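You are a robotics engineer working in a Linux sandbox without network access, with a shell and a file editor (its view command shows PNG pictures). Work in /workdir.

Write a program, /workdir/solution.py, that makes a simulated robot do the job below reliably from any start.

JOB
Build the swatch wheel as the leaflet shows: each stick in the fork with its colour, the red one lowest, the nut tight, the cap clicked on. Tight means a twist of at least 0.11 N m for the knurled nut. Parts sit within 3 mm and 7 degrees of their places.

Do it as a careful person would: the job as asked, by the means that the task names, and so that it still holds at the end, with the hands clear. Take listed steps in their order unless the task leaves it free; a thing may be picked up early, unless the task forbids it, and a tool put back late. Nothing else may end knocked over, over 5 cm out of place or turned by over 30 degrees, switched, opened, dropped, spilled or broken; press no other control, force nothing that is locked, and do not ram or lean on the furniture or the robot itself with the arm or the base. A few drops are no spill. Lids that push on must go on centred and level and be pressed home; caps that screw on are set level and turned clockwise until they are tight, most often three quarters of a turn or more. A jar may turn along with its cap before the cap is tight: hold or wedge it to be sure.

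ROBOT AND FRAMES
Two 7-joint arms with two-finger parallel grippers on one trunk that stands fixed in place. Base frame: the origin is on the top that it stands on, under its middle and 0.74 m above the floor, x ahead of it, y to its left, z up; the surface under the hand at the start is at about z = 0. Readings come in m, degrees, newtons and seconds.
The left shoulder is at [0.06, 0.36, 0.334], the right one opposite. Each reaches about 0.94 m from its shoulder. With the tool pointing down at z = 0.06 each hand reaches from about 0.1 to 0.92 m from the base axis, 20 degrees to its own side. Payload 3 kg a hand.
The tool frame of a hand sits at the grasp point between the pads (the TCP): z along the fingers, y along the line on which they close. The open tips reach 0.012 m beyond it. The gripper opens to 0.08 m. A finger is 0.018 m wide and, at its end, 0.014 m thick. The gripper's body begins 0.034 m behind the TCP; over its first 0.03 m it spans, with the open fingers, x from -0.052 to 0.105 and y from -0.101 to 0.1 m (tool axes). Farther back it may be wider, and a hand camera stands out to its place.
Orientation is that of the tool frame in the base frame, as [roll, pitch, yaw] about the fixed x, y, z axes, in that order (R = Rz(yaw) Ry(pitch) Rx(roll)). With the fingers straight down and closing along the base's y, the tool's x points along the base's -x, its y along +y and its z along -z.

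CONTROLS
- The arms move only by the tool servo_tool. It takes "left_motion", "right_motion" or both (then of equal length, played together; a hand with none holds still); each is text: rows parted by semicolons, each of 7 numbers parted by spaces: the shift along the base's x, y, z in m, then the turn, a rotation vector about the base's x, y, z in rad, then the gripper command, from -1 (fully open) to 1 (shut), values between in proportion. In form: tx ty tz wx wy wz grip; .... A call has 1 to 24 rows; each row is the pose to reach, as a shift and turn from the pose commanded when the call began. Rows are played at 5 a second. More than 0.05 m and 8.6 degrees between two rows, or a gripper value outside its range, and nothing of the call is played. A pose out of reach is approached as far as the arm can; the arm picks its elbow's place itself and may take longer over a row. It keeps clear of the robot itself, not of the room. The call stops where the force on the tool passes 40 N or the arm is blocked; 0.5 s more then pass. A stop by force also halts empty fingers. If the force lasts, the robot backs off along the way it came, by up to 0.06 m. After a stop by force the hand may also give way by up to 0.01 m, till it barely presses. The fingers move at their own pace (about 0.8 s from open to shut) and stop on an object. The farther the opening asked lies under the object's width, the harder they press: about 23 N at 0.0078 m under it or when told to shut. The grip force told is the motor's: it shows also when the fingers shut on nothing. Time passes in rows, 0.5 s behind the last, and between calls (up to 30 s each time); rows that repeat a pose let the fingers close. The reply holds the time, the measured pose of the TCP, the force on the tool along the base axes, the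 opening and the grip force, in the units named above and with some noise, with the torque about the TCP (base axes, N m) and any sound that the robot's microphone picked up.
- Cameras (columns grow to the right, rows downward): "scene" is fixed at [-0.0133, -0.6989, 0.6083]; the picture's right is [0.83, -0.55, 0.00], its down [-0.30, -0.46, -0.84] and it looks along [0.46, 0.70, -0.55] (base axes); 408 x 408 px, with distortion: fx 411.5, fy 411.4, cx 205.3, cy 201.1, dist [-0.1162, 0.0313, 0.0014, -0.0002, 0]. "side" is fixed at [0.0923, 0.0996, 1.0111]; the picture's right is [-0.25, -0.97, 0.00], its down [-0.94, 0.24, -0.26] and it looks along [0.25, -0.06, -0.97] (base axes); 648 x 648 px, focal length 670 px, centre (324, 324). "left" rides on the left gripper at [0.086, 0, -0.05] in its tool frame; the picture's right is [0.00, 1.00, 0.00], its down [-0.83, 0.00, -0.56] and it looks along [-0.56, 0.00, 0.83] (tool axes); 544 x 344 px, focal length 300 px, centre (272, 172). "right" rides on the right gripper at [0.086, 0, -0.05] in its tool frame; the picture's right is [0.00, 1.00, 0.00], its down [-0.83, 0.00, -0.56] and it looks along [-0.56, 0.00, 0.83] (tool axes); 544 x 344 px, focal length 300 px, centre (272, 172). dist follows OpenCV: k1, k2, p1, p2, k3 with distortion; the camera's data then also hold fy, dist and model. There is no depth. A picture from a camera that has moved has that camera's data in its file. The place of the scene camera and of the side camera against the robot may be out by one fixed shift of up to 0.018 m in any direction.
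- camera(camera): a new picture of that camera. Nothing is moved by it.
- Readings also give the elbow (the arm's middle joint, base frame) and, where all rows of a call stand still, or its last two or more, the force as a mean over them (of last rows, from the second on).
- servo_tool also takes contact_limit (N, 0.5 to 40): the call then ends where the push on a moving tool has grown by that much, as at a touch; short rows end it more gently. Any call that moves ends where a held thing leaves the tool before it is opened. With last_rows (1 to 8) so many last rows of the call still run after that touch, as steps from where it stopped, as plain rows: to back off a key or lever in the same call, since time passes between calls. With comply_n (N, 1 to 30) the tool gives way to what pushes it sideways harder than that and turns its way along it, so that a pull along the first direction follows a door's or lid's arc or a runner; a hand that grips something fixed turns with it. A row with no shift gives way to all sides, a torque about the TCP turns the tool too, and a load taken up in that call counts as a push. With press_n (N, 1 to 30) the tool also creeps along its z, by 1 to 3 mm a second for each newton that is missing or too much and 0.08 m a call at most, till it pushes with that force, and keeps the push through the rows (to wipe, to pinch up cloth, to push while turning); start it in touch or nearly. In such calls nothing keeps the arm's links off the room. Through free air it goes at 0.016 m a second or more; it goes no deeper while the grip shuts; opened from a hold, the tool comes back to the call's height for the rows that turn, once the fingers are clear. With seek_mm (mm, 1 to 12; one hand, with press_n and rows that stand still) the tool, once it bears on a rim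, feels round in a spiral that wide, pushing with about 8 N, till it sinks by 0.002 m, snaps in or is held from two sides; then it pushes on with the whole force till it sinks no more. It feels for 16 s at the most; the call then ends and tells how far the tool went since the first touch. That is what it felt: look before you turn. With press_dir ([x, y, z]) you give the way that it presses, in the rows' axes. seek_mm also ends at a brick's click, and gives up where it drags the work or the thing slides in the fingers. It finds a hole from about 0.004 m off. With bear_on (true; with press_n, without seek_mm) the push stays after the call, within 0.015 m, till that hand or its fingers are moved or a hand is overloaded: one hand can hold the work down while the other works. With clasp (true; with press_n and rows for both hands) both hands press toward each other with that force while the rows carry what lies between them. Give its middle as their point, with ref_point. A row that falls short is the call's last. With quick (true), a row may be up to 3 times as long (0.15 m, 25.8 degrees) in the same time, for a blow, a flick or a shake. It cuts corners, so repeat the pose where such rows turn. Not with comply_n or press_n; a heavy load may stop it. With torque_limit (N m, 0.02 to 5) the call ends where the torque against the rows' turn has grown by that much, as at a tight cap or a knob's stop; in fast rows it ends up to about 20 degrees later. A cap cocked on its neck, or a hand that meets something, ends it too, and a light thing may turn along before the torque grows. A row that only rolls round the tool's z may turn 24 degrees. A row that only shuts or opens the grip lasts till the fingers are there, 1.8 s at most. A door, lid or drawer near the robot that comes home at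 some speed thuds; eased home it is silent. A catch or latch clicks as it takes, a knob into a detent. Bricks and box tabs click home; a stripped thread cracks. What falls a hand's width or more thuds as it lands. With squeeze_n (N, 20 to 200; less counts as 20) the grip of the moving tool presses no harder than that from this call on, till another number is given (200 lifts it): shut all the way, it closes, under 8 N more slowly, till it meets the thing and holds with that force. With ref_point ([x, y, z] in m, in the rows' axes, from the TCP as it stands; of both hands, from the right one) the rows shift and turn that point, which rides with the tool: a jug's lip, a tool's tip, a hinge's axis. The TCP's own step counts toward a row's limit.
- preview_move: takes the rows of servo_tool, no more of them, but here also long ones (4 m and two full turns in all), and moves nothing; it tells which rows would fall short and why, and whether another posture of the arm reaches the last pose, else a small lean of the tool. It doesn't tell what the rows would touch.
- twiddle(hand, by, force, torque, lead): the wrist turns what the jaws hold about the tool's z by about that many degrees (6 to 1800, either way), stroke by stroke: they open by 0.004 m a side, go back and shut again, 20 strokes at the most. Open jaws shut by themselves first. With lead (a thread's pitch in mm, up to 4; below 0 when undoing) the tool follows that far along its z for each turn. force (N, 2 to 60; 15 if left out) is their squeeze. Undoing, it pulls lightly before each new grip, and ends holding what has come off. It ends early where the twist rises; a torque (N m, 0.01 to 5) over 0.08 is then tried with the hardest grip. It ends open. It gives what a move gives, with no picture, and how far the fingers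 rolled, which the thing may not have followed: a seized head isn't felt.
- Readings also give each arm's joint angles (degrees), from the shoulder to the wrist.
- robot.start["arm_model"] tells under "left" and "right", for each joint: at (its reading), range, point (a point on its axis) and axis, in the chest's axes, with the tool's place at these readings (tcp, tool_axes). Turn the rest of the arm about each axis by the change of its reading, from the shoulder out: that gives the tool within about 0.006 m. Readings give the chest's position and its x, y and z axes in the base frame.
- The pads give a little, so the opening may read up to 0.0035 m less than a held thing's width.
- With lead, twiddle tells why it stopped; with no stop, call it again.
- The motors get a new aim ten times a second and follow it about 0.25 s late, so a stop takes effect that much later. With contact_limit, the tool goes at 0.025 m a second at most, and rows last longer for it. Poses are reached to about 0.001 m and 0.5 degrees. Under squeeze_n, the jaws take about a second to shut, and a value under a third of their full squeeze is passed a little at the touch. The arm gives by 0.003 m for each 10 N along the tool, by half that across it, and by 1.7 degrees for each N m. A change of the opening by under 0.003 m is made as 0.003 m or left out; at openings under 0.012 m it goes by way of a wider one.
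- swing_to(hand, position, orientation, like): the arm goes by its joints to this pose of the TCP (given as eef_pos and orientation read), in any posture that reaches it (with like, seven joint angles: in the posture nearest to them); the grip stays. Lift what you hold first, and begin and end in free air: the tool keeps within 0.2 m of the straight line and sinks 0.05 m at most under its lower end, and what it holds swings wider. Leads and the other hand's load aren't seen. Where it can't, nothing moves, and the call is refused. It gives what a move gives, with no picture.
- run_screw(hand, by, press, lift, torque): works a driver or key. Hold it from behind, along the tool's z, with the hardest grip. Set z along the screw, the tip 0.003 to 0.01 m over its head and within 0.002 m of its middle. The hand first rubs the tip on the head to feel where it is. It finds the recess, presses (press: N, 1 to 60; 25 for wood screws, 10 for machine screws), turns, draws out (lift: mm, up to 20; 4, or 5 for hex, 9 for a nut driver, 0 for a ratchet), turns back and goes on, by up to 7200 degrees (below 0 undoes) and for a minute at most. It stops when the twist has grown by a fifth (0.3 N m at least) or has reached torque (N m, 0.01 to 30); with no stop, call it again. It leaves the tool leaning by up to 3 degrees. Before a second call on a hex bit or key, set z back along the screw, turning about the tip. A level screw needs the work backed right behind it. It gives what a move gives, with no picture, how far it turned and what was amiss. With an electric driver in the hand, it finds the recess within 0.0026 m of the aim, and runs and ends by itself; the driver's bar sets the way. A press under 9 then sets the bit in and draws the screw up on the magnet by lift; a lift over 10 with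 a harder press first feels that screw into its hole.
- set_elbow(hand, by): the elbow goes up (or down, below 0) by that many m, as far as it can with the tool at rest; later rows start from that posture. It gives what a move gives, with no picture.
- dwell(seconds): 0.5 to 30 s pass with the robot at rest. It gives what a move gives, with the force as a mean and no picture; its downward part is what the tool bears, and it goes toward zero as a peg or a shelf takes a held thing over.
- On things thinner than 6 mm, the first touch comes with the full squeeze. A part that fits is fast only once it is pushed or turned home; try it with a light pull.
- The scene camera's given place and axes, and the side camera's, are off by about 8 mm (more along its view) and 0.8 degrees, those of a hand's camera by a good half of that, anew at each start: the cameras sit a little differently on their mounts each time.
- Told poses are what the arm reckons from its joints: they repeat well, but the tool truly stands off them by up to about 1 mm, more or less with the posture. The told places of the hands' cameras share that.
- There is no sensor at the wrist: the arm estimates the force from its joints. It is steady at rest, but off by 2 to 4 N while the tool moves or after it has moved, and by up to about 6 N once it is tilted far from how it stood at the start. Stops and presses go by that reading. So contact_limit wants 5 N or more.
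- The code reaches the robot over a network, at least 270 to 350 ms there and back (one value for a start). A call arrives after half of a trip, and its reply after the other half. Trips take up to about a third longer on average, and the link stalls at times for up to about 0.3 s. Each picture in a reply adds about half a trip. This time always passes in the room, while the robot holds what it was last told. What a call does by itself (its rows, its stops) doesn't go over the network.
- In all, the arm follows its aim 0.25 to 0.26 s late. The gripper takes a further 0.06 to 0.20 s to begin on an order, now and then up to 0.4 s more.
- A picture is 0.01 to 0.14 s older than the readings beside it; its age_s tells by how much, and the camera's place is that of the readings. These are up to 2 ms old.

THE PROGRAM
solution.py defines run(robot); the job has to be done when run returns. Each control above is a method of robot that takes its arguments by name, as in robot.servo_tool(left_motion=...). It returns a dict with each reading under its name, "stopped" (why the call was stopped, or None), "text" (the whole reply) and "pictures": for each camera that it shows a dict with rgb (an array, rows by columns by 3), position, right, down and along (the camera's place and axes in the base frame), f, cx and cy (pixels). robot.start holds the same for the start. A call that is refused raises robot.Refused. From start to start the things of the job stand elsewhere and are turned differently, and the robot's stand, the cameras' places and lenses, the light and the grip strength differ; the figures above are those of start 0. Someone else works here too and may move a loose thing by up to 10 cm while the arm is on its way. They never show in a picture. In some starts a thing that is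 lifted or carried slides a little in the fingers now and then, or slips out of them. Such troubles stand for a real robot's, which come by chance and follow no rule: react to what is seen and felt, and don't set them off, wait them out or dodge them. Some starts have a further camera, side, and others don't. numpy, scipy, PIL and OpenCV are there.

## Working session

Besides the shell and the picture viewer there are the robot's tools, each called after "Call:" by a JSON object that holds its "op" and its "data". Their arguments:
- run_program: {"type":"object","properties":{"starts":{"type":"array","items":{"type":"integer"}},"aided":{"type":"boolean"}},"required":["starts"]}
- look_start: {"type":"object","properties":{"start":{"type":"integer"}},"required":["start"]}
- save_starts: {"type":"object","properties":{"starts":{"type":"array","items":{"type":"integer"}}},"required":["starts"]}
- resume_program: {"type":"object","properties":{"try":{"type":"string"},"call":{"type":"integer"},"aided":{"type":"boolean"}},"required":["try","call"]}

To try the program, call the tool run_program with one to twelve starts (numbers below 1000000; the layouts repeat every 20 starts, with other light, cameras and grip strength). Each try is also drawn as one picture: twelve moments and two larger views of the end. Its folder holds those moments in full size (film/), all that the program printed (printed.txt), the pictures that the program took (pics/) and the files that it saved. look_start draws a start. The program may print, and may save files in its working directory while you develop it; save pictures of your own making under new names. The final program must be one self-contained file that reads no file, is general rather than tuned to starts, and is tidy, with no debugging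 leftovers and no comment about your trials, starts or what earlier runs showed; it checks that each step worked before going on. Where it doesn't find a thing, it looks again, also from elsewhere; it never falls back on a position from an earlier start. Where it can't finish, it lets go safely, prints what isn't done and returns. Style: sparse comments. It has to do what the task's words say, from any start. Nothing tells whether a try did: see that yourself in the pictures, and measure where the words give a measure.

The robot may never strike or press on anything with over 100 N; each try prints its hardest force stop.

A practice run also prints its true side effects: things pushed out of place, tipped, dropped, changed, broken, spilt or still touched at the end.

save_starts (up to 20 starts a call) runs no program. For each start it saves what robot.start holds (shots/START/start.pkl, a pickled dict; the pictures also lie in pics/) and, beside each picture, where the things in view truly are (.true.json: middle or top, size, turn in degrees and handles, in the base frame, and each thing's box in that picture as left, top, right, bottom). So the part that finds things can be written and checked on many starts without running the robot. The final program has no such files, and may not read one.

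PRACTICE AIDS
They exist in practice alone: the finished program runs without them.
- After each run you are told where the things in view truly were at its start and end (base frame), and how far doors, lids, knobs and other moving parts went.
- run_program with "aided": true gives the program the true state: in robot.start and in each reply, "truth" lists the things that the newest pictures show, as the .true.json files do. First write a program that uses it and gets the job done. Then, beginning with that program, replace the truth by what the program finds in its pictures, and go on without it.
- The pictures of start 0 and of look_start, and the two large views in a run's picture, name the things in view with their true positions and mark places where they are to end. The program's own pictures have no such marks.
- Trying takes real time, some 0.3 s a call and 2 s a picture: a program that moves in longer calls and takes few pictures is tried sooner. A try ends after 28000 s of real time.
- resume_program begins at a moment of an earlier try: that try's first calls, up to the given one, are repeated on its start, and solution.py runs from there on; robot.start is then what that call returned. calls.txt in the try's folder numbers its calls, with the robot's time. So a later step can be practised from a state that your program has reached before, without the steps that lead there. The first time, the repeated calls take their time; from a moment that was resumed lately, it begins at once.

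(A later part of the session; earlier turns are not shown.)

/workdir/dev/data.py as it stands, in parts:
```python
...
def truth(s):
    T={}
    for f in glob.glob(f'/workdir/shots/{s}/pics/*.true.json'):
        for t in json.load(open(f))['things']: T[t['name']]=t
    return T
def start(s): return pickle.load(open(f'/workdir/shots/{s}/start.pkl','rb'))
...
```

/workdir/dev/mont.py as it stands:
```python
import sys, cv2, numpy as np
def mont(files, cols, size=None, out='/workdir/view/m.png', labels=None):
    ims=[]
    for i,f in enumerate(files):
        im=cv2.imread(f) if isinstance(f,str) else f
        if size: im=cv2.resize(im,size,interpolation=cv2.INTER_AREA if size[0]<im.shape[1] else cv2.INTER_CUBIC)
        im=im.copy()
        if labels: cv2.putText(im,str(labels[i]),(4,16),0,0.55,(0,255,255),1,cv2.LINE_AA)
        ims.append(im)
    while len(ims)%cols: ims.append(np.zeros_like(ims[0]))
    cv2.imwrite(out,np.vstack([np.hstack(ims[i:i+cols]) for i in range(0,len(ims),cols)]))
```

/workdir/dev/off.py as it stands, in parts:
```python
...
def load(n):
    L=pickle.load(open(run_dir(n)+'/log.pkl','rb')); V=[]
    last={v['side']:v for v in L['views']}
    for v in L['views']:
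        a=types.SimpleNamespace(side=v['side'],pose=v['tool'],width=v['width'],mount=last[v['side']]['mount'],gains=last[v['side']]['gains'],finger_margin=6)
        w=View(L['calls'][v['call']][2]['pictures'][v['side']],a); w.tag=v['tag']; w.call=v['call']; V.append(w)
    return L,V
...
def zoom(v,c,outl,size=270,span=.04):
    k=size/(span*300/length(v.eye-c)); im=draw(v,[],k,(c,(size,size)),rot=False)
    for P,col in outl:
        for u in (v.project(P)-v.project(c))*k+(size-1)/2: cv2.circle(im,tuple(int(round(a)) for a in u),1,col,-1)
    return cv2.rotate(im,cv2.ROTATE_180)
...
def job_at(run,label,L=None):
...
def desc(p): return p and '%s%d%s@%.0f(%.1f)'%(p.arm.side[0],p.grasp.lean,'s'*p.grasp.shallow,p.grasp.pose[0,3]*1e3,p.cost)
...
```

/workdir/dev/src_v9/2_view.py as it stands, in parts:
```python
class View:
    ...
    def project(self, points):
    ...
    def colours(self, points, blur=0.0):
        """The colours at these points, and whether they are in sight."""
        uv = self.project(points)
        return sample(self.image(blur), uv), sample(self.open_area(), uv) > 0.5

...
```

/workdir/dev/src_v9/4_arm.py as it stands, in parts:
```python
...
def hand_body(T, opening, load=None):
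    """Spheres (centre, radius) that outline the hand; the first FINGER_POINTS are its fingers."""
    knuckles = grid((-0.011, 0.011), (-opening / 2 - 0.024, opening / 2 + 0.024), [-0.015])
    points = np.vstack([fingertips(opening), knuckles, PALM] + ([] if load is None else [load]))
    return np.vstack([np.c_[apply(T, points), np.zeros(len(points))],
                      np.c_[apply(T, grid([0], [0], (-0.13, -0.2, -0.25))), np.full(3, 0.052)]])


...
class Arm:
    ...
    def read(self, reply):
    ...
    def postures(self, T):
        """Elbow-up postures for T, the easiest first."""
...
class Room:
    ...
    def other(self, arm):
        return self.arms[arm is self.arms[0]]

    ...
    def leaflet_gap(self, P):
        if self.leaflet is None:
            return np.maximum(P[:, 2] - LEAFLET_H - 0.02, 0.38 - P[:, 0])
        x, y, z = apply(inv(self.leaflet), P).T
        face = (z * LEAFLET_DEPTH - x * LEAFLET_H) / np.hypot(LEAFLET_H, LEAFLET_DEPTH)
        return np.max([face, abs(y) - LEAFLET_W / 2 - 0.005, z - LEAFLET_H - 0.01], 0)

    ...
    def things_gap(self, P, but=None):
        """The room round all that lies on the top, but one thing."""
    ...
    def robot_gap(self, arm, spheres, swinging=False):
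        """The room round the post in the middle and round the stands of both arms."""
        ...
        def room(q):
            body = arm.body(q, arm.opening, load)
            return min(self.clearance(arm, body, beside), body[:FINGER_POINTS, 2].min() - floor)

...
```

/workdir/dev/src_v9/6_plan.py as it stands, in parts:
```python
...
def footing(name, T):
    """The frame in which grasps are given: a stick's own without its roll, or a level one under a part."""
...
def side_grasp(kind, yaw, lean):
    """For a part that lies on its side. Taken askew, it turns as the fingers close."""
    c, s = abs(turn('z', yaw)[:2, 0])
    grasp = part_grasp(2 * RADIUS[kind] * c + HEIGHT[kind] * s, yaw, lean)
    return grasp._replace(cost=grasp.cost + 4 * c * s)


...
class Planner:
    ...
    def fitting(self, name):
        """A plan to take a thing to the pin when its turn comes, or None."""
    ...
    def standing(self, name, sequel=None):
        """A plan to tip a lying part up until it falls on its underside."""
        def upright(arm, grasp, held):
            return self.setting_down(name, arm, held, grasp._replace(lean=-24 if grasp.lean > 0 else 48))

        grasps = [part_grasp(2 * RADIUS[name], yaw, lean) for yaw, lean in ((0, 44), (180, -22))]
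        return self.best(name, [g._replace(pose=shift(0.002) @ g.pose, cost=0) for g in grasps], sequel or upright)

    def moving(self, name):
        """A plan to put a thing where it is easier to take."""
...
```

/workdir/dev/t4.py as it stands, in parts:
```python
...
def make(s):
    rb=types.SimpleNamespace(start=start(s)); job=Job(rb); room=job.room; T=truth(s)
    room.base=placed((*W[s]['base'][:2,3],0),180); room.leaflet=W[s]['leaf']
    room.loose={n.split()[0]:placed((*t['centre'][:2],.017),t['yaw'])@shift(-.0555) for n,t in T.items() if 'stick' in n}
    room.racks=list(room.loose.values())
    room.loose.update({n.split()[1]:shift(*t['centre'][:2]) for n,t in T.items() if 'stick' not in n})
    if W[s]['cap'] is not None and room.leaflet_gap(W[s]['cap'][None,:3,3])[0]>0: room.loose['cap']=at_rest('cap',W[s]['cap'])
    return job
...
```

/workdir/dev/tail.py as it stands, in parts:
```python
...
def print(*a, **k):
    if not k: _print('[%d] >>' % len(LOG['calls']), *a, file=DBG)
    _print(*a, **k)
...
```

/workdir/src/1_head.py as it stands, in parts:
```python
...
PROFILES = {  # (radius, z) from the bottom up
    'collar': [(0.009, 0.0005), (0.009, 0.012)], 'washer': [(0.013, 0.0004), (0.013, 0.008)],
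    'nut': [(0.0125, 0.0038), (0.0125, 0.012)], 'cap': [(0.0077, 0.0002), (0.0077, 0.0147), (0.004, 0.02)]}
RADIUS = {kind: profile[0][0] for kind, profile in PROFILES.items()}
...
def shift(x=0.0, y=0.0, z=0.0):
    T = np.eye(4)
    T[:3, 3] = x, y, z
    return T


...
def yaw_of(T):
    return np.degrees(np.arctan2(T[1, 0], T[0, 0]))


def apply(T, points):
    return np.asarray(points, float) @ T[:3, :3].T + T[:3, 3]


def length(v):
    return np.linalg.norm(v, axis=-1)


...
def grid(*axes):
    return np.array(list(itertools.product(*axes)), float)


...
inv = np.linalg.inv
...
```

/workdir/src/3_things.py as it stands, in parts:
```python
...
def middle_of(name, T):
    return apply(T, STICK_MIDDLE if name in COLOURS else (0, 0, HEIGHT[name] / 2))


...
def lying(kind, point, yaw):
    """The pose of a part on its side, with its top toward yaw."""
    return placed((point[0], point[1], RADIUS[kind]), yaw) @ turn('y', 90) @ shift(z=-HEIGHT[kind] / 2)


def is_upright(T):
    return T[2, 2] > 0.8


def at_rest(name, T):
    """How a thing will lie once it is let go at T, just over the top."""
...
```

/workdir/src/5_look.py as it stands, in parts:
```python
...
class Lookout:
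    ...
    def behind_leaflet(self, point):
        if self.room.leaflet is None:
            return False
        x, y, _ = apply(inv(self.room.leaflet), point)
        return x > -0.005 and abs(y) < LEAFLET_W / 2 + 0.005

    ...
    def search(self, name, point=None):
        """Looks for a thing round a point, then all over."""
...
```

View /workdir/view/a.png

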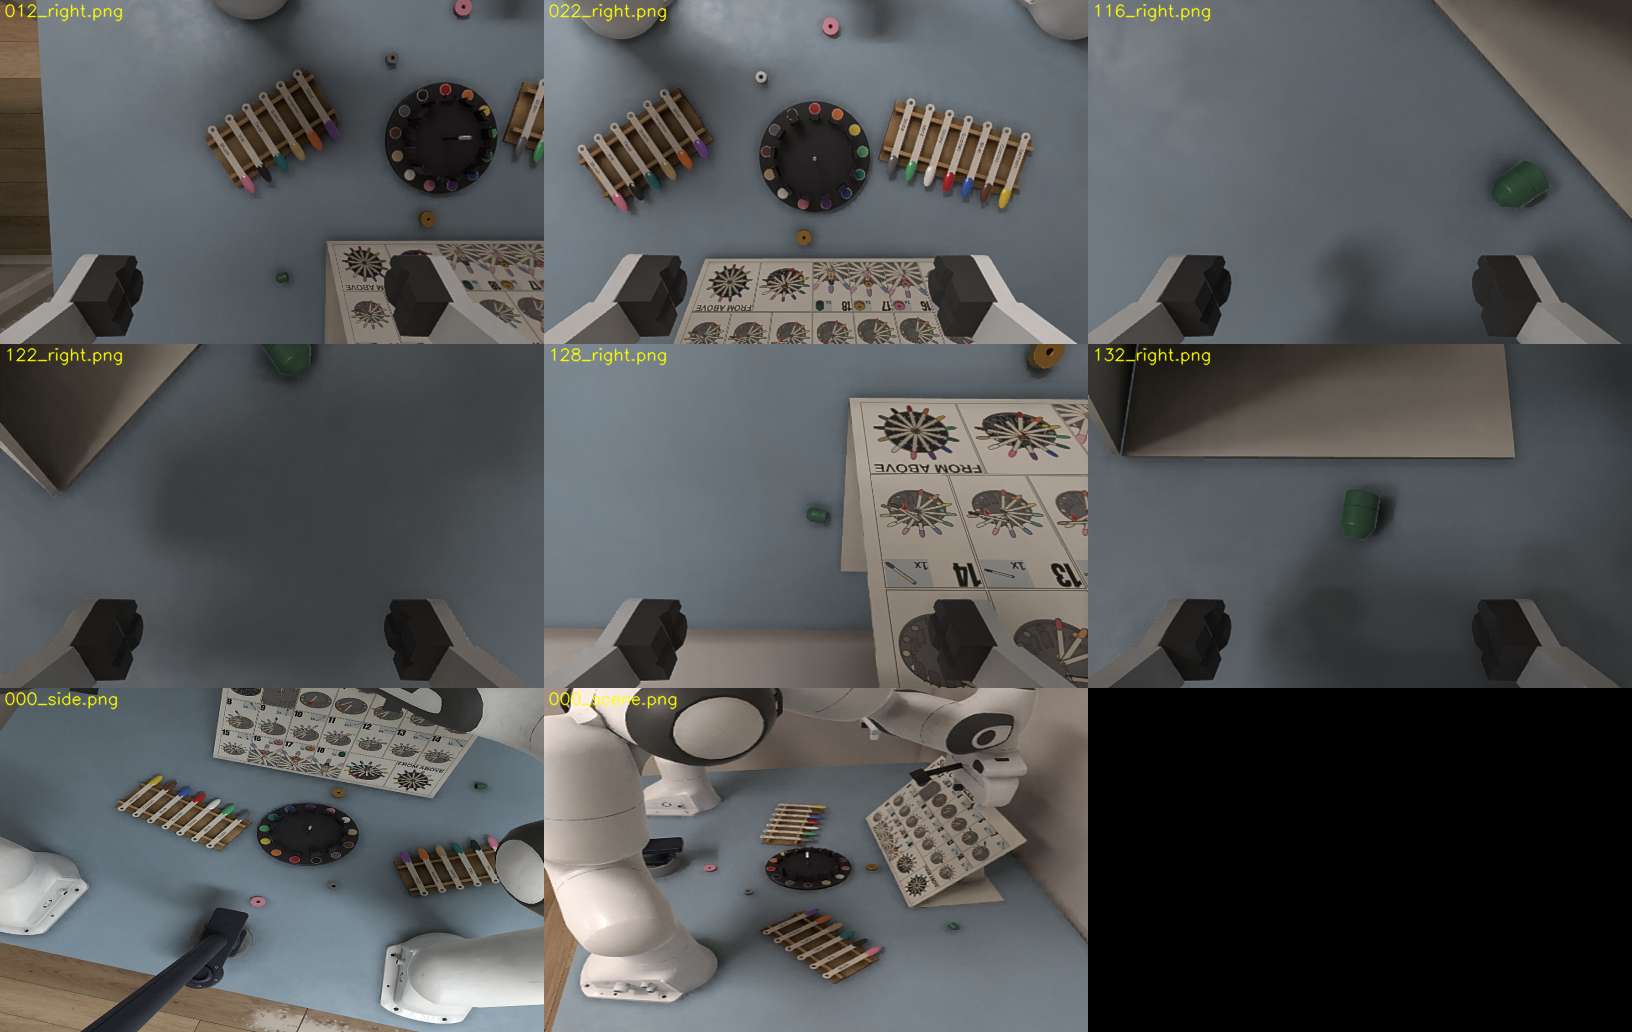

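```bash
cd /workdir && cat dev/data.py | head -40; grep -n "def find_leaflet" -A32 src/3_things.py; grep -n "def stances_of" -A16 src/3_things.py; grep -n "def middle_of" -A8 src/3_things.py;  grep -n "def at_rest" -A16 src/3_things.py; cat dev/t42.py; nproc
```

```text
import glob,pickle,json,numpy as np
from scipy.spatial.transform import Rotation as Rot
def survey(s):
    f=[x for x in glob.glob(f'/workdir/runs/0??_start{s}/log.pkl') if x.split('/')[-2][:3] in('008','009','010')][0]
    return pickle.load(open(f,'rb'))
def truth(s):
    T={}
    for f in glob.glob(f'/workdir/shots/{s}/pics/*.true.json'):
        for t in json.load(open(f))['things']: T[t['name']]=t
    return T
def start(s): return pickle.load(open(f'/workdir/shots/{s}/start.pkl','rb'))
def pose(r,side): return np.array(r[side+'_eef_pos']),Rot.from_euler('xyz',r[side+'_orientation'],degrees=True).as_matrix()
376:def find_leaflet(views, base):
377-    """The middle of the leaflet's lower edge, with x pointing to its back."""
378-    across, back = np.arange(-0.55, 0.55, 0.004), np.arange(0.08, 0.4, 0.002)
379-    best = 0.12, None
380-    for yaw in range(-36, 37, 2):
381-        frame = placed(base[:3, 3], yaw)
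382-        points = apply(frame, grid(back, across, [0.0])).reshape(len(back), len(across), 3)
383-        total, count = 0, 1e-3
384-        for view in views:
385-            rgb, seen = view.colours(points, 0.8)
386-            log = np.log(rgb + 10)
387-            paper = np.clip((log[..., 0] - log[..., 2] + 0.17) / 0.15, -1, 1)
388-            paper[log[..., 0] - log[..., 2] > 0.25] = -0.5
389-            total, count = total + paper * seen, count + seen
390-        paper = (total / count).astype(np.float32)
391-        band = cv2.blur(paper, (1, 5))
392-        edge = np.minimum(np.roll(band, -3, 0), -np.roll(band, 3, 0))
393-        score = cv2.blur(edge, (int(LEAFLET_W / 0.004), 1), borderType=cv2.BORDER_CONSTANT)[5:-5]
394-        i, j = np.unravel_index(score.argmax(), score.shape)
395-        if score[i, j] > best[0]:
396-            best = score[i, j], frame @ shift(back[i + 5], across[j], -base[2, 3])
397-    return best[1]
398-
399-
288:def stances_of(kind, point, level=0.0):
289-    """How a part may rest under this point, on that level."""
290-    on_its_side = [lying(kind, point, yaw) for yaw in range(0, 360, 10 if kind == 'cap' else 20)]
291-    return shift(z=level) @ ([shift(*point[:2])] + on_its_side)
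292-
293-
294-def locate_part(view, kind, stances, reach=0.006):
295-    """Fits a part near the best of these poses on the top: (quality, pose), the best first."""
296-    pixel = length(view.eye - stances[0][:3, 3]) / view.focal[0]
297-    offsets = grid(*[np.arange(-reach, reach + 0.001, 0.0012)] * 2, [0])
298-    trials, fits = [], []
299-    for stance in stances:
300-        poses = np.repeat(stance[None], len(offsets), 0)
301-        poses[:, :3, 3] += offsets
302-        scores = outline_scores(view, part_outline(kind, view.eye_in(stance)), poses, max(0.8, 0.0005 / pixel))
303-        trials.append((scores.max() + upright_bonus(kind, stance), poses[scores.argmax()]))
304-    for _, guess in sorted(trials, key=lambda t: -t[0]):
232:def middle_of(name, T):
233-    return apply(T, STICK_MIDDLE if name in COLOURS else (0, 0, HEIGHT[name] / 2))
234-
235-
236-def points_of(name):
237-    """Points round a thing, in its own frame."""
238-    if name in COLOURS:
239-        return grid(np.linspace(-RING_R, TIP_END, 12), (-0.006, 0.006), [-STICK_T / 2])
240-    return np.vstack([circle(radius, z, count=12)[:, :3] for radius, z in PROFILES[name]])
252:def at_rest(name, T):
253-    """How a thing will lie once it is let go at T, just over the top."""
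254-    if name in COLOURS:
255-        return placed((*T[:2, 3], TABLE_LEVEL), yaw_of(T))
256-    if is_upright(T):
257-        return shift(*T[:2, 3])
258-    return lying(name, middle_of(name, T), np.degrees(np.arctan2(T[1, 2], T[0, 2])))
259-
260-
261-def find_blobs(view):
262-    """Small things alone on the top: their places, and the logarithm of their colour against it."""
263-    cell = 0.0015
264-    points, rgb, seen = view.plan(BLOB_LEVEL, cell)
265-    log = np.log(rgb + 5)
266-    soft = cv2.GaussianBlur(log, (0, 0), 1.2)
267-    ring = np.array([np.roll(soft, (round(i), round(j)), (0, 1)) for i, j in circle(0.022 / cell, 0, count=12)[:, :2]])
268-    around = np.median(ring, 0)
from off import *
import multiprocessing as mp
JOBS={}
def trial(seed):
    rng=np.random.default_rng(seed); r=['039_start104','039_start108','039_start109','038_start103','038_start106','038_start107','038_start110','038_start111'][seed%8]
    if r not in JOBS: JOBS[r]=pickle.load(open(run_dir(r)+'/log.pkl','rb'))
    job=job_at(r,'ready collar',JOBS[r]); room=job.room; P=job.planner
    name=rng.choice(['cap','cap','nut','collar'])
    while True:
        if rng.random()<.4:
            a=rng.uniform(-1.5,1.5); p=np.array([.06,.36*rng.choice([-1,1]),0])+rng.uniform(.1,.16)*np.array([np.cos(a),np.sin(a),0])
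        else: p=np.array([rng.uniform(.08,.6),rng.uniform(-.52,.52),0])
        if room.things_gap(p[None],name)[0]>.025 and room.leaflet_gap(p[None])[0]>.025 and not job.lookout.behind_leaflet(p) and min(length(p[:2]-a.shoulder[:2]) for a in room.arms)>.1 and length(p)>.1: break
    yaw=rng.uniform(0,360); room.loose[name]=lying('cap',p,yaw) if name=='cap' else shift(*p)
    t0=time.time(); o=[]; plan=None
    for _ in range(4):
        plan=P.fitting(name)
        if plan and plan.cost<5: break
        lies=name in PROFILES and not is_upright(room.loose[name])
        move=lies and P.standing(name) or P.moving(name)
        if not move or (plan and plan.cost<move.cost+3): break
        held=inv(footing(name,room.loose[name])@move.grasp.pose)@room.loose[name]; held[1,3]-=middle_of(name,held)[1]
        room.loose[name]=at_rest(name,move.goal@held); o.append(desc(move)+'w'*int(move.grasp.opening==.08))
    return bool(plan),r[-3:],name,(p[:2]*1e3).round(),round(yaw),'stand %.0f'%(1e3*min(length(p[:2]-a.shoulder[:2]) for a in room.arms)),'things %.0f leaf %.0f'%(room.things_gap(p[None],name)[0]*1e3,room.leaflet_gap(p[None])[0]*1e3),o,round(time.time()-t0)
if __name__=='__main__':
    job=job_at('039_start109','ready cap'); job.room.loose['cap']=lying('cap',(.1124,-.4511),-14.5); m=job.planner.moving('cap'); print(desc(m),m and m.grasp)
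    with mp.Pool(2) as p: R=p.map(trial,range(int(sys.argv[1])),8)
    print(sum(r[0] for r in R),len(R),'max time',max(r[-1] for r in R),'sweeps',sum('w' in ''.join(r[-2]) for r in R))
    for r in R:
        if not r[0]: print(*r[1:])
2
```

```bash
cd /workdir/dev && cat > t70.py <<'E'
from off import *
import json
def pic(n,run='055_start224'):
    f=glob.glob('/workdir/runs/%s/pics/%03d_*.png'%(run,n))[0]; p=json.load(open(f[:-4]+'.json')); p['rgb']=cv2.imread(f)[:,:,::-1]; return p
def onz(p,u,v,z=0):
    d=np.array(p['along'])+(u-p['cx'])/p['f']*np.array(p['right'])+(v-p['cy'])/p['f']*np.array(p['down']); e=np.array(p['position']); return e+d*(z-e[2])/d[2]
if __name__=='__main__':
    p=pic(609); print('cap',onz(p,272,168,.008),'stand corners',onz(p,427,112,.002),onz(p,34,112,.002))
    p=pic(605); print('cap',onz(p,272,172,.008),'front corner',onz(p,305,56,.002),'back',onz(p,297,229,.002),'wall',onz(p,200,287))
    job=job_at('051_start124','ready collar'); room=job.room
    print(room.leaflet[:3,3],yaw_of(room.leaflet),room.base[:3,3])
E
python3 t70.py; ls ../runs/05{0,1}_start124 ../runs/049_start124 ../runs/039_start104
```

```text
cap [ 0.61 -0.26  0.01] stand corners [ 0.68 -0.23  0.  ] [ 0.49 -0.23  0.  ]
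cap [ 0.6  -0.27  0.01] front corner [ 0.48 -0.24  0.  ] back [ 0.68 -0.24  0.  ] wall [ 0.77 -0.36  0.  ]
../runs/039_start104:
calls.txt
dbg.txt
film
film.png
log.pkl
pics
printed.txt
solution.py

../runs/049_start124:
calls.txt
dbg.txt
film
film.png
log.pkl
pics
printed.txt
solution.py

../runs/050_start124:
calls.txt
dbg.txt
film
film.png
log.pkl
pics
printed.txt
solution.py

../runs/051_start124:
calls.txt
dbg.txt
film
film.png
log.pkl
pics
printed.txt
solution.pyTraceback (most recent call last):
  File "/workdir/dev/t70.py", line 10, in <module>
    job=job_at('051_start124','ready collar'); room=job.room
  File "/workdir/dev/off.py", line 80, in job_at
    job=U(io.BytesIO(L['snaps'][label][2])).load(); fresh=Job(rb)
                     ~~~~~~~~~~^^^^^^^
KeyError: 'ready collar'
```

```bash
cd /workdir/dev && sed -i "s/051_start124','ready collar/039_start104','ready collar/" t70.py && python3 t70.py | tail -1 && cat > t71.py <<'E'
from off import *
np.set_printoptions(precision=3)
job=job_at('039_start104','ready collar'); room=job.room; P=job.planner
for yaw in (-100,-90,-80):
    room.loose['cap']=lying('cap',(.606,-.260,0),yaw)
    t=time.time(); print(yaw,room.leaflet_gap(np.array([[.606,-.26,.008]])),desc(P.standing('cap')),desc(P.moving('cap')),round(time.time()-t))
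arm=room.arms[1]; beside=room.other(arm).home_body
def parts(arm,sph,target):
    Pp,radius=sph[:,:3],sph[:,3]
    reach=[T[:2,3] for T in room.racks+list(room.loose.values())]+[(0,0)]
    walls=np.maximum((0.74,0.62),np.max(reach,0)+(0.1,0.16))
    g=dict(top=Pp[:,2]-.002,things=room.things_gap(Pp,target)-.004,leaf=room.leaflet_gap(Pp)-.01,walls=(walls-Pp[:,:2]).min(1),robot=room.robot_gap(arm,sph,target is None))
    return {k:(round(float((v-radius).min())*1e3),int((v-radius).argmin())) for k,v in g.items()}
room.loose['cap']=lying('cap',(.606,-.260,0),-90)
for lean in (0,15,30,40,50,-15,-24,-35):
  for yaw in range(0,360,30):
    g=side_grasp('cap',yaw,lean); T=footing('cap',room.loose['cap'])@g.pose
    a=parts(arm,hand_body(T,g.opening),'cap')
    if a['leaf'][0]>-25: print(lean,yaw,a,[ (q.round().tolist(),round(c,1)) for q,c in arm.postures(T)][:1])
E
python3 t71.py
```

```text
[ 0.49 -0.02  0.  ] 0.0 [ 0.32 -0.05  0.  ]
-100 [0.016] None None 2
-90 [0.016] None None 2
-80 [0.016] None None 2
50 0 {'top': (0, 0), 'things': (78, 109), 'leaf': (-16, 170), 'walls': (34, 38), 'robot': (352, 109)} [([-16.0, 41.0, 16.0, 116.0, 61.0, 47.0, 34.0], 0.7)]
50 330 {'top': (0, 0), 'things': (68, 181), 'leaf': (-23, 170), 'walls': (55, 106), 'robot': (299, 182)} [([-60.0, 69.0, 52.0, 133.0, -19.0, -7.0, 105.0], 1.1)]
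-24 180 {'top': (0, 12), 'things': (94, 160), 'leaf': (-24, 161), 'walls': (34, 22), 'robot': (353, 160)} [([-9.0, 36.0, 16.0, 123.0, 36.0, 25.0, -119.0], 0.3)]
-35 180 {'top': (0, 12), 'things': (86, 160), 'leaf': (-12, 161), 'walls': (34, 22), 'robot': (352, 160)} [([-12.0, 38.0, 16.0, 120.0, 51.0, 33.0, -134.0], 0.5)]
```

```bash
cd /workdir/dev && cat endcheck.py && python3 endcheck.py 055
```

```text
from off import *
import json,os
tiles=[];labels=[]
for d in sorted(sum((glob.glob('/workdir/runs/%s_*'%a) for a in sys.argv[1:]),[])):
    files=sorted(f for f in glob.glob(d+'/pics/*.png') if 'left' in f or 'right' in f)
    hs=[]
    for f in files[-2:]:
        p=json.load(open(f[:-4]+'.json')); p['rgb']=cv2.imread(f)[:,:,::-1]
        cam=told_cam(p); mount=shift(.086,0,-.05); mount[:3,:3]=np.c_[(0,1,0),(-.829,0,-.559),(-.559,0,.829)]
        a=types.SimpleNamespace(mount=mount,pose=cam@inv(mount),width=.03,gains=np.ones(3,'float32'),finger_margin=12)
        v=View(p,a); hub=a.pose[:3,3]*(1,1,0); seats=[seat(k) for k in range(13)]
        b,s=max((fit_base(v,placed(hub+(dx,dy,0),180),seats,True) for dx in(-.004,0,.004) for dy in(-.004,0,.004)),key=lambda r:r[1])
        h,sh=part_on_pin(v,'cap',b); hs.append('%.1f(%.2f,%.2f)'%(h*1e3,sh,s))
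        tiles.append(zoom(v,apply(b,(0,0,.072)),[],size=260,span=.065)); labels.append(d[-3:]+(' before' if len(hs)==1 else ' after'))
    calls=open(d+'/calls.txt').read()
    print(d[-3:],'cap underside mm before/after',hs,'twiddles',calls.count('twiddle'))
mont(tiles,6,None,'/workdir/view/a.png',labels)
220 cap underside mm before/after ['74.3(0.95,0.97)', '72.7(0.90,0.98)'] twiddles 19
221 cap underside mm before/after ['74.1(0.94,0.97)', '72.8(0.96,0.98)'] twiddles 18
222 cap underside mm before/after ['74.1(0.93,0.95)', '72.7(0.93,0.93)'] twiddles 18
223 cap underside mm before/after ['73.9(0.97,0.97)', '72.7(0.96,1.00)'] twiddles 19
224 cap underside mm before/after ['80.8(0.00,0.11)', '70.3(0.00,0.05)'] twiddles 18
225 cap underside mm before/after ['74.3(0.96,0.96)', '73.0(0.93,0.99)'] twiddles 17
226 cap underside mm before/after ['74.2(0.96,0.97)', '72.8(0.96,0.97)'] twiddles 18
227 cap underside mm before/after ['74.2(0.94,0.95)', '72.8(0.93,0.94)'] twiddles 18
228 cap underside mm before/after ['74.3(0.94,0.98)', '70.5(0.95,0.47)'] twiddles 19
229 cap underside mm before/after ['74.2(0.97,0.97)', '72.7(0.84,0.97)'] twiddles 19
```

View /workdir/view/a.png

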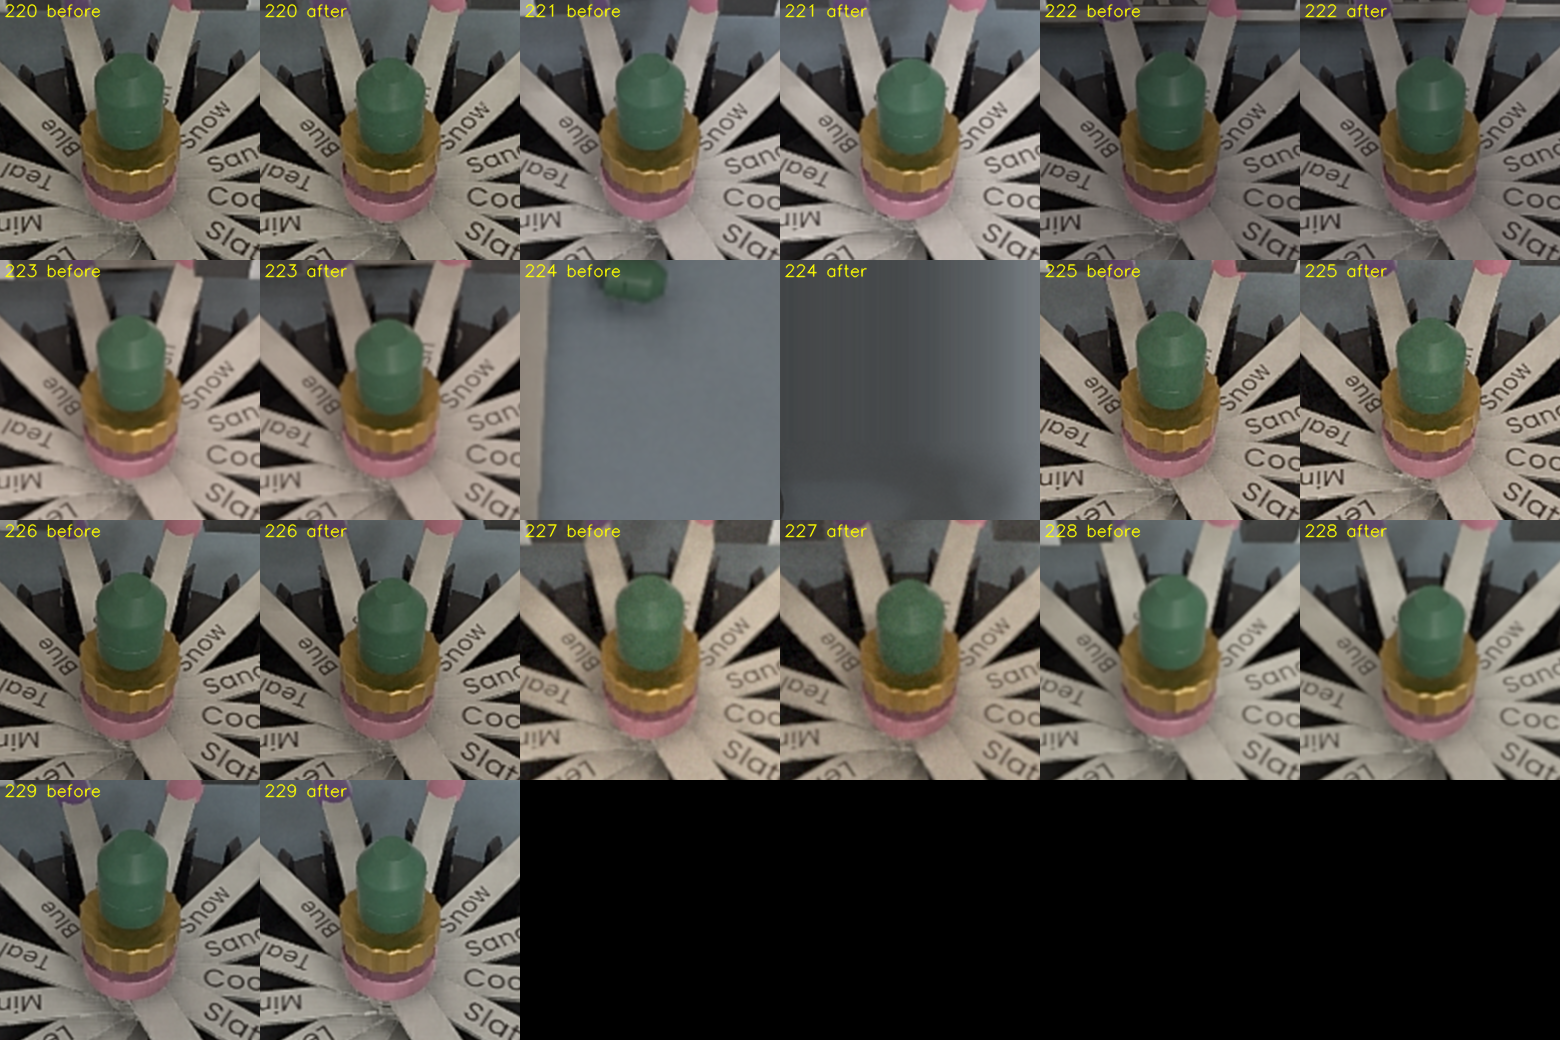

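```bash
cd /workdir/dev && cat t4.py; python3 - <<'E'
import pickle,numpy as np
from data import truth
W=pickle.load(open('world.pkl','rb'))
for s in range(20):
    w=W[s]; T=truth(s)
    print(s,'base',w['base'][:2,3].round(3),'leaf',w['leaf'][:2,3].round(3),round(np.degrees(np.arctan2(w['leaf'][1,0],w['leaf'][0,0]))),'cap',w['cap'][:2,3].round(3) if w.get('cap') is not None else None,[np.round(T[k]['middle'][:2],2).tolist() if k in T else None for k in ('hub collar','hub washer','knurled nut')])
print(T['red display stick'], list(T))
E
grep -l "not where it was" ../runs/0[3-5]*/printed.txt | while read f; do echo $f $(grep "not where it was" $f | sort | uniq -c); done
```

```text
from off import *
W=pickle.load(open('/workdir/dev/world.pkl','rb'))
def make(s):
    rb=types.SimpleNamespace(start=start(s)); job=Job(rb); room=job.room; T=truth(s)
    room.base=placed((*W[s]['base'][:2,3],0),180); room.leaflet=W[s]['leaf']
    room.loose={n.split()[0]:placed((*t['centre'][:2],.017),t['yaw'])@shift(-.0555) for n,t in T.items() if 'stick' in n}
    room.racks=list(room.loose.values())
    room.loose.update({n.split()[1]:shift(*t['centre'][:2]) for n,t in T.items() if 'stick' not in n})
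    if W[s]['cap'] is not None and room.leaflet_gap(W[s]['cap'][None,:3,3])[0]>0: room.loose['cap']=at_rest('cap',W[s]['cap'])
    return job
def desc(p): return '%s%d%s%s(%.1f)'%(p.arm.side[0],p.grasp.lean,'s'*p.grasp.shallow,'@%.0f'%(p.grasp.pose[0,3]*1e3) if p.grasp.pose[0,3]>.01 and p.cost>3 else '',p.cost)
if __name__=='__main__':
  for s in map(int,sys.argv[1:]) if sys.argv[1:] else range(20):
    t0=time.time(); job=make(s); room=job.room; P=job.planner; out=[]
    for name in ['collar']+ORDER+['washer','nut','cap']:
        if name not in room.loose: continue
        o=[]
        for _ in range(4):
            plan=P.fitting(name)
            if plan and plan.cost<5: break
            lies=name in PROFILES and not is_upright(room.loose[name])
            move=lies and P.standing(name) or P.moving(name)
            if not move or (plan and plan.cost<move.cost+3): break
            held=inv(footing(name,room.loose[name])@move.grasp.pose)@room.loose[name]
            room.loose[name]=at_rest(name,move.goal@held); o.append(desc(move)+'>%s'%(room.loose[name][:2,3]*100).round().astype(int))
        if o or not plan or plan.cost>3: out.append('| %s %s %s'%(name,' '.join(o),desc(plan) if plan else 'NONE!!'))
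    print(s,' '.join(out),'%.0fs'%(time.time()-t0),flush=True)
../runs/035_start105/printed.txt 1 Setback: the cap is not where it was
../runs/036_start105/printed.txt 1 Setback: the nut is not where it was
../runs/038_start108/printed.txt 1 Setback: the yellow stick is not where it was
../runs/039_start108/printed.txt 1 Setback: the base is not where it was
../runs/042_start113/printed.txt 1 Setback: the collar is not where it was
../runs/042_start118/printed.txt 1 Setback: the washer is not where it was
../runs/042_start119/printed.txt 1 Setback: the collar is not where it was 1 Setback: the nut is not where it was
../runs/043_start121/printed.txt 6 Setback: the red stick is not where it was
../runs/043_start122/printed.txt 5 Setback: the collar is not where it was
../runs/043_start123/printed.txt 1 Setback: the grey stick is not where it was
../runs/047_start121/printed.txt 1 Setback: the purple stick is not where it was 2 Setback: the red stick is not where it was
../runs/047_start122/printed.txt 2 Setback: the collar is not where it was
../runs/047_start123/printed.txt 1 Setback: the grey stick is not where it was
../runs/049_start121/printed.txt 1 Setback: the collar is not where it was 1 Setback: the red stick is not where it was
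../runs/049_start122/printed.txt 1 Setback: the grey stick is not where it was
../runs/049_start129/printed.txt 1 Setback: the green stick is not where it was
../runs/050_start124/printed.txt 1 Setback: the nut is not where it was
../runs/052_start201/printed.txt 1 Setback: the collar is not where it was
../runs/052_start204/printed.txt 1 Setback: the nut is not where it was
../runs/052_start209/printed.txt 1 Setback: the cap is not where it was
../runs/054_start216/printed.txt 1 Setback: the grey stick is not where it was
../runs/055_start221/printed.txt 1 Setback: the nut is not where it was
../runs/055_start228/printed.txt 1 Setback: the nut is not where it wasTraceback (most recent call last):
  File "<stdin>", line 6, in <module>
KeyError: 'middle'
```

```bash
cd /workdir/dev && cat > t72.py <<'E'
from off import *
from t4 import make,W
import multiprocessing as mp
def ready(job,name):
    room,P=job.room,job.planner; o=[]; plan=None
    for _ in range(4):
        plan=P.fitting(name)
        if plan and plan.cost<5: break
        lies=name in PROFILES and not is_upright(room.loose[name])
        move=lies and P.standing(name) or P.moving(name)
        if not move or (plan and plan.cost<move.cost+3): break
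        held=inv(footing(name,room.loose[name])@move.grasp.pose)@room.loose[name]; held[1,3]-=middle_of(name,held)[1]
        room.loose[name]=at_rest(name,move.goal@held); o.append(desc(move)+'w'*int(move.grasp.opening==.08))
    return plan,o
def setup(seed):
    rng=np.random.default_rng(seed); s=seed%20; job=make(s); room=job.room
    name=str(rng.choice([k for k in PROFILES if k in room.loose])); T0=room.loose[name]; r=RADIUS[name]+.004
    for _ in range(200):
        a=rng.uniform(0,2*np.pi); T=shift(*(rng.uniform(.04,.1)*np.array([np.cos(a),np.sin(a),0])))@T0; p=middle_of(name,T)*(1,1,0)
        g=dict(things=room.things_gap(p[None],name)[0],leaf=room.leaflet_gap(p[None])[0]+.005,robot=min(length(p)-.06,*(length(p[:2]-a.shoulder[:2])-.08 for a in room.arms)))
        if min(g.values())>r and not job.lookout.behind_leaflet(p) and p[0]>0: break
    room.loose[name]=T
    return job,name,p,g
def trial(seed):
    job,name,p,g=setup(seed); t0=time.time(); plan,o=ready(job,name)
    return bool(plan),seed,seed%20,name,(p[:2]*1e3).round().tolist(),{k:round(v*1e3) for k,v in g.items()},o,round(time.time()-t0)
if __name__=='__main__':
    seeds=range(int(sys.argv[1])) if len(sys.argv)==2 else list(map(int,sys.argv[1:]))
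    with mp.Pool(2) as p: R=p.map(trial,seeds,4)
    print(sum(r[0] for r in R),len(R),'max time',max(r[-1] for r in R),'sweeps',sum('w' in ''.join(r[-2]) for r in R))
    for r in R:
        if not r[0] or len(sys.argv)>2: print(*r)
E
export OMP_NUM_THREADS=1 OPENBLAS_NUM_THREADS=1; time python3 t72.py 600
```

```text
Still running in the background as job /tmp/bash_jobs.1000/851ddb755204 (pid 12328).
```

```bash
J=/tmp/bash_jobs.1000/851ddb755204; cat $J/rc 2>/dev/null; cat $J/stdout $J/stderr; ps aux | grep t72 | head -4; md5sum /workdir/solution.py
```

```text
0
583 600 max time 110 sweeps 15
False 52 12 nut [568.0, -9.0] {'things': 82, 'leaf': 20, 'robot': 508} [] 2
False 106 6 nut [531.0, -129.0] {'things': 81, 'leaf': 22, 'robot': 445} [] 2
False 155 15 collar [542.0, 116.0] {'things': 32, 'leaf': 19, 'robot': 460} [] 2
False 164 4 nut [479.0, -25.0] {'things': 68, 'leaf': 20, 'robot': 419} [] 2
False 183 3 cap [332.0, -188.0] {'things': 13, 'leaf': 155, 'robot': 242} [] 2
False 184 4 washer [34.0, -72.0] {'things': 156, 'leaf': 418, 'robot': 19} [] 2
False 204 4 nut [481.0, -139.0] {'things': 91, 'leaf': 17, 'robot': 396} [] 2
False 224 4 cap [624.0, -254.0] {'things': 237, 'leaf': 17, 'robot': 494} [] 2
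False 230 10 nut [558.0, -108.0] {'things': 109, 'leaf': 17, 'robot': 478} [] 2
False 249 9 nut [576.0, -280.0] {'things': 212, 'leaf': 17, 'robot': 442} [] 2
False 325 5 collar [517.0, -48.0] {'things': 104, 'leaf': 15, 'robot': 459} [] 2
False 375 15 washer [627.0, 120.0] {'things': 111, 'leaf': 24, 'robot': 536} [] 2
False 399 19 nut [17.0, -270.0] {'things': 158, 'leaf': 456, 'robot': 20} [] 2
False 475 15 washer [545.0, 116.0] {'things': 49, 'leaf': 19, 'robot': 463} [] 2
False 520 0 washer [100.0, 263.0] {'things': 151, 'leaf': 365, 'robot': 25} [] 3
False 592 12 washer [561.0, 88.0] {'things': 80, 'leaf': 17, 'robot': 490} [] 3
False 599 19 nut [80.0, -261.0] {'things': 123, 'leaf': 399, 'robot': 21} [] 2

real	16m49.535s
user	33m3.388s
sys	0m1.614s
agent    12359  0.0  0.0   4320  2608 ?        S    22:15   0:00 grep t72
234e38f8197764857e4be1bb8f0cf271  /workdir/solution.py
```

```bash
cd /workdir/dev && python3 - <<'E'
import glob,re,pickle,numpy as np,collections
W=pickle.load(open('world.pkl','rb'))
D=collections.defaultdict(list)
for f in sorted(glob.glob('../runs/0[34]*/dbg.txt')+glob.glob('../runs/05*/dbg.txt')):
    s=int(re.search(r'start(\d+)',f).group(1))
    try: L=pickle.load(open(f[:-7]+'log.pkl','rb'))
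    except Exception: continue
    if not re.search(r'\] leaflet',open(f).read()): continue
    import off
    try: job=off.job_at(None,'ready collar',L)
    except Exception as e: continue
    r=job.room; D[s%20].append((s,((r.leaflet[:2,3]-r.base[:2,3])*1e3).round().tolist(),round(off.yaw_of(r.leaflet))))
for k in range(20): print(k,((W[k]['leaf'][:2,3]-W[k]['base'][:2,3])*1e3).round().tolist(),D[k])
E
```

```text
0 [194.0, -3.0] [(120, [194.0, -7.0], 2)]
1 [195.0, -158.0] [(101, [198.0, -162.0], 16), (101, [198.0, -162.0], 16), (121, [196.0, -162.0], 16), (121, [196.0, -162.0], 16), (121, [196.0, -162.0], 16)]
2 [130.0, -110.0] [(102, [130.0, -106.0], 0), (102, [128.0, -106.0], 0), (122, [130.0, -106.0], 0), (122, [130.0, -106.0], 0), (122, [130.0, -106.0], 0)]
3 [133.0, -73.0] [(103, [133.0, -77.0], 2), (123, [133.0, -77.0], 2), (123, [133.0, -77.0], 2), (203, [133.0, -77.0], 2)]
4 [172.0, 30.0] [(104, [174.0, 26.0], 0), (104, [174.0, 26.0], 0), (124, [176.0, 26.0], 0)]
5 [205.0, 7.0] [(105, [208.0, 12.0], 6), (105, [208.0, 12.0], 6)]
6 [195.0, -61.0] [(106, [195.0, -61.0], 4)]
7 [174.0, 119.0] [(107, [177.0, 123.0], -14)]
8 [194.0, 82.0] [(108, [192.0, 77.0], 18), (108, [192.0, 77.0], 18)]
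9 [204.0, 54.0] [(109, [210.0, 54.0], 0), (109, [210.0, 54.0], 0), (129, [210.0, 54.0], 0), (129, [210.0, 54.0], 0), (129, [210.0, 54.0], 0)]
10 [207.0, -36.0] [(110, [205.0, -36.0], -6)]
11 [205.0, 4.0] [(111, [203.0, 4.0], -4)]
12 [210.0, 109.0] [(112, [210.0, 109.0], 6)]
13 [215.0, -33.0] [(113, [217.0, -38.0], 12)]
14 [203.0, 10.0] [(114, [202.0, 2.0], -8)]
15 [126.0, 30.0] [(115, [125.0, 30.0], 2), (115, [125.0, 30.0], 2)]
16 [193.0, -19.0] [(116, [193.0, -19.0], 18)]
17 [198.0, -24.0] [(117, [198.0, -28.0], 4)]
18 [200.0, -87.0] [(118, [202.0, -92.0], -6)]
19 [232.0, 114.0] [(119, [238.0, 110.0], 2)]
```

```bash
cd /workdir/dev && cat > t73.py <<'E'
from off import *
tiles=[];labels=[]
for run in ['039_start104','038_start103','038_start106','038_start107','039_start108','038_start110','038_start111','042_start113','042_start118']:
    L,V=load(run); job=job_at(None,'ready collar',L); F=job.room.leaflet
    line=np.vstack([grid([0],np.arange(-.215,.2151,.005),[0]),grid(np.arange(0,.19,.005),(-.215,.215),[0]),
        *[np.linspace((0,y,0),(.14,y,.28),40) for y in(-.215,.215)]])
    for y in (-.215,.215):
        c=apply(F,(0,y,0)); ok=[v for v in V[:24] if (abs(v.project(c)-(272,150))<(250,120)).all() and v.colours(c[None])[1][0] and apply(inv(v.camera),c)[2]>0]
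        if not ok: continue
        v=min(ok,key=lambda v:length(v.eye-c)); tiles.append(zoom(v,c,[(apply(F,line),(0,0,255))],size=260,span=.1)); labels.append(run[-3:])
mont(tiles,6,None,'/workdir/view/a.png',labels)
E
python3 t73.py
```

```text
(no output)
```

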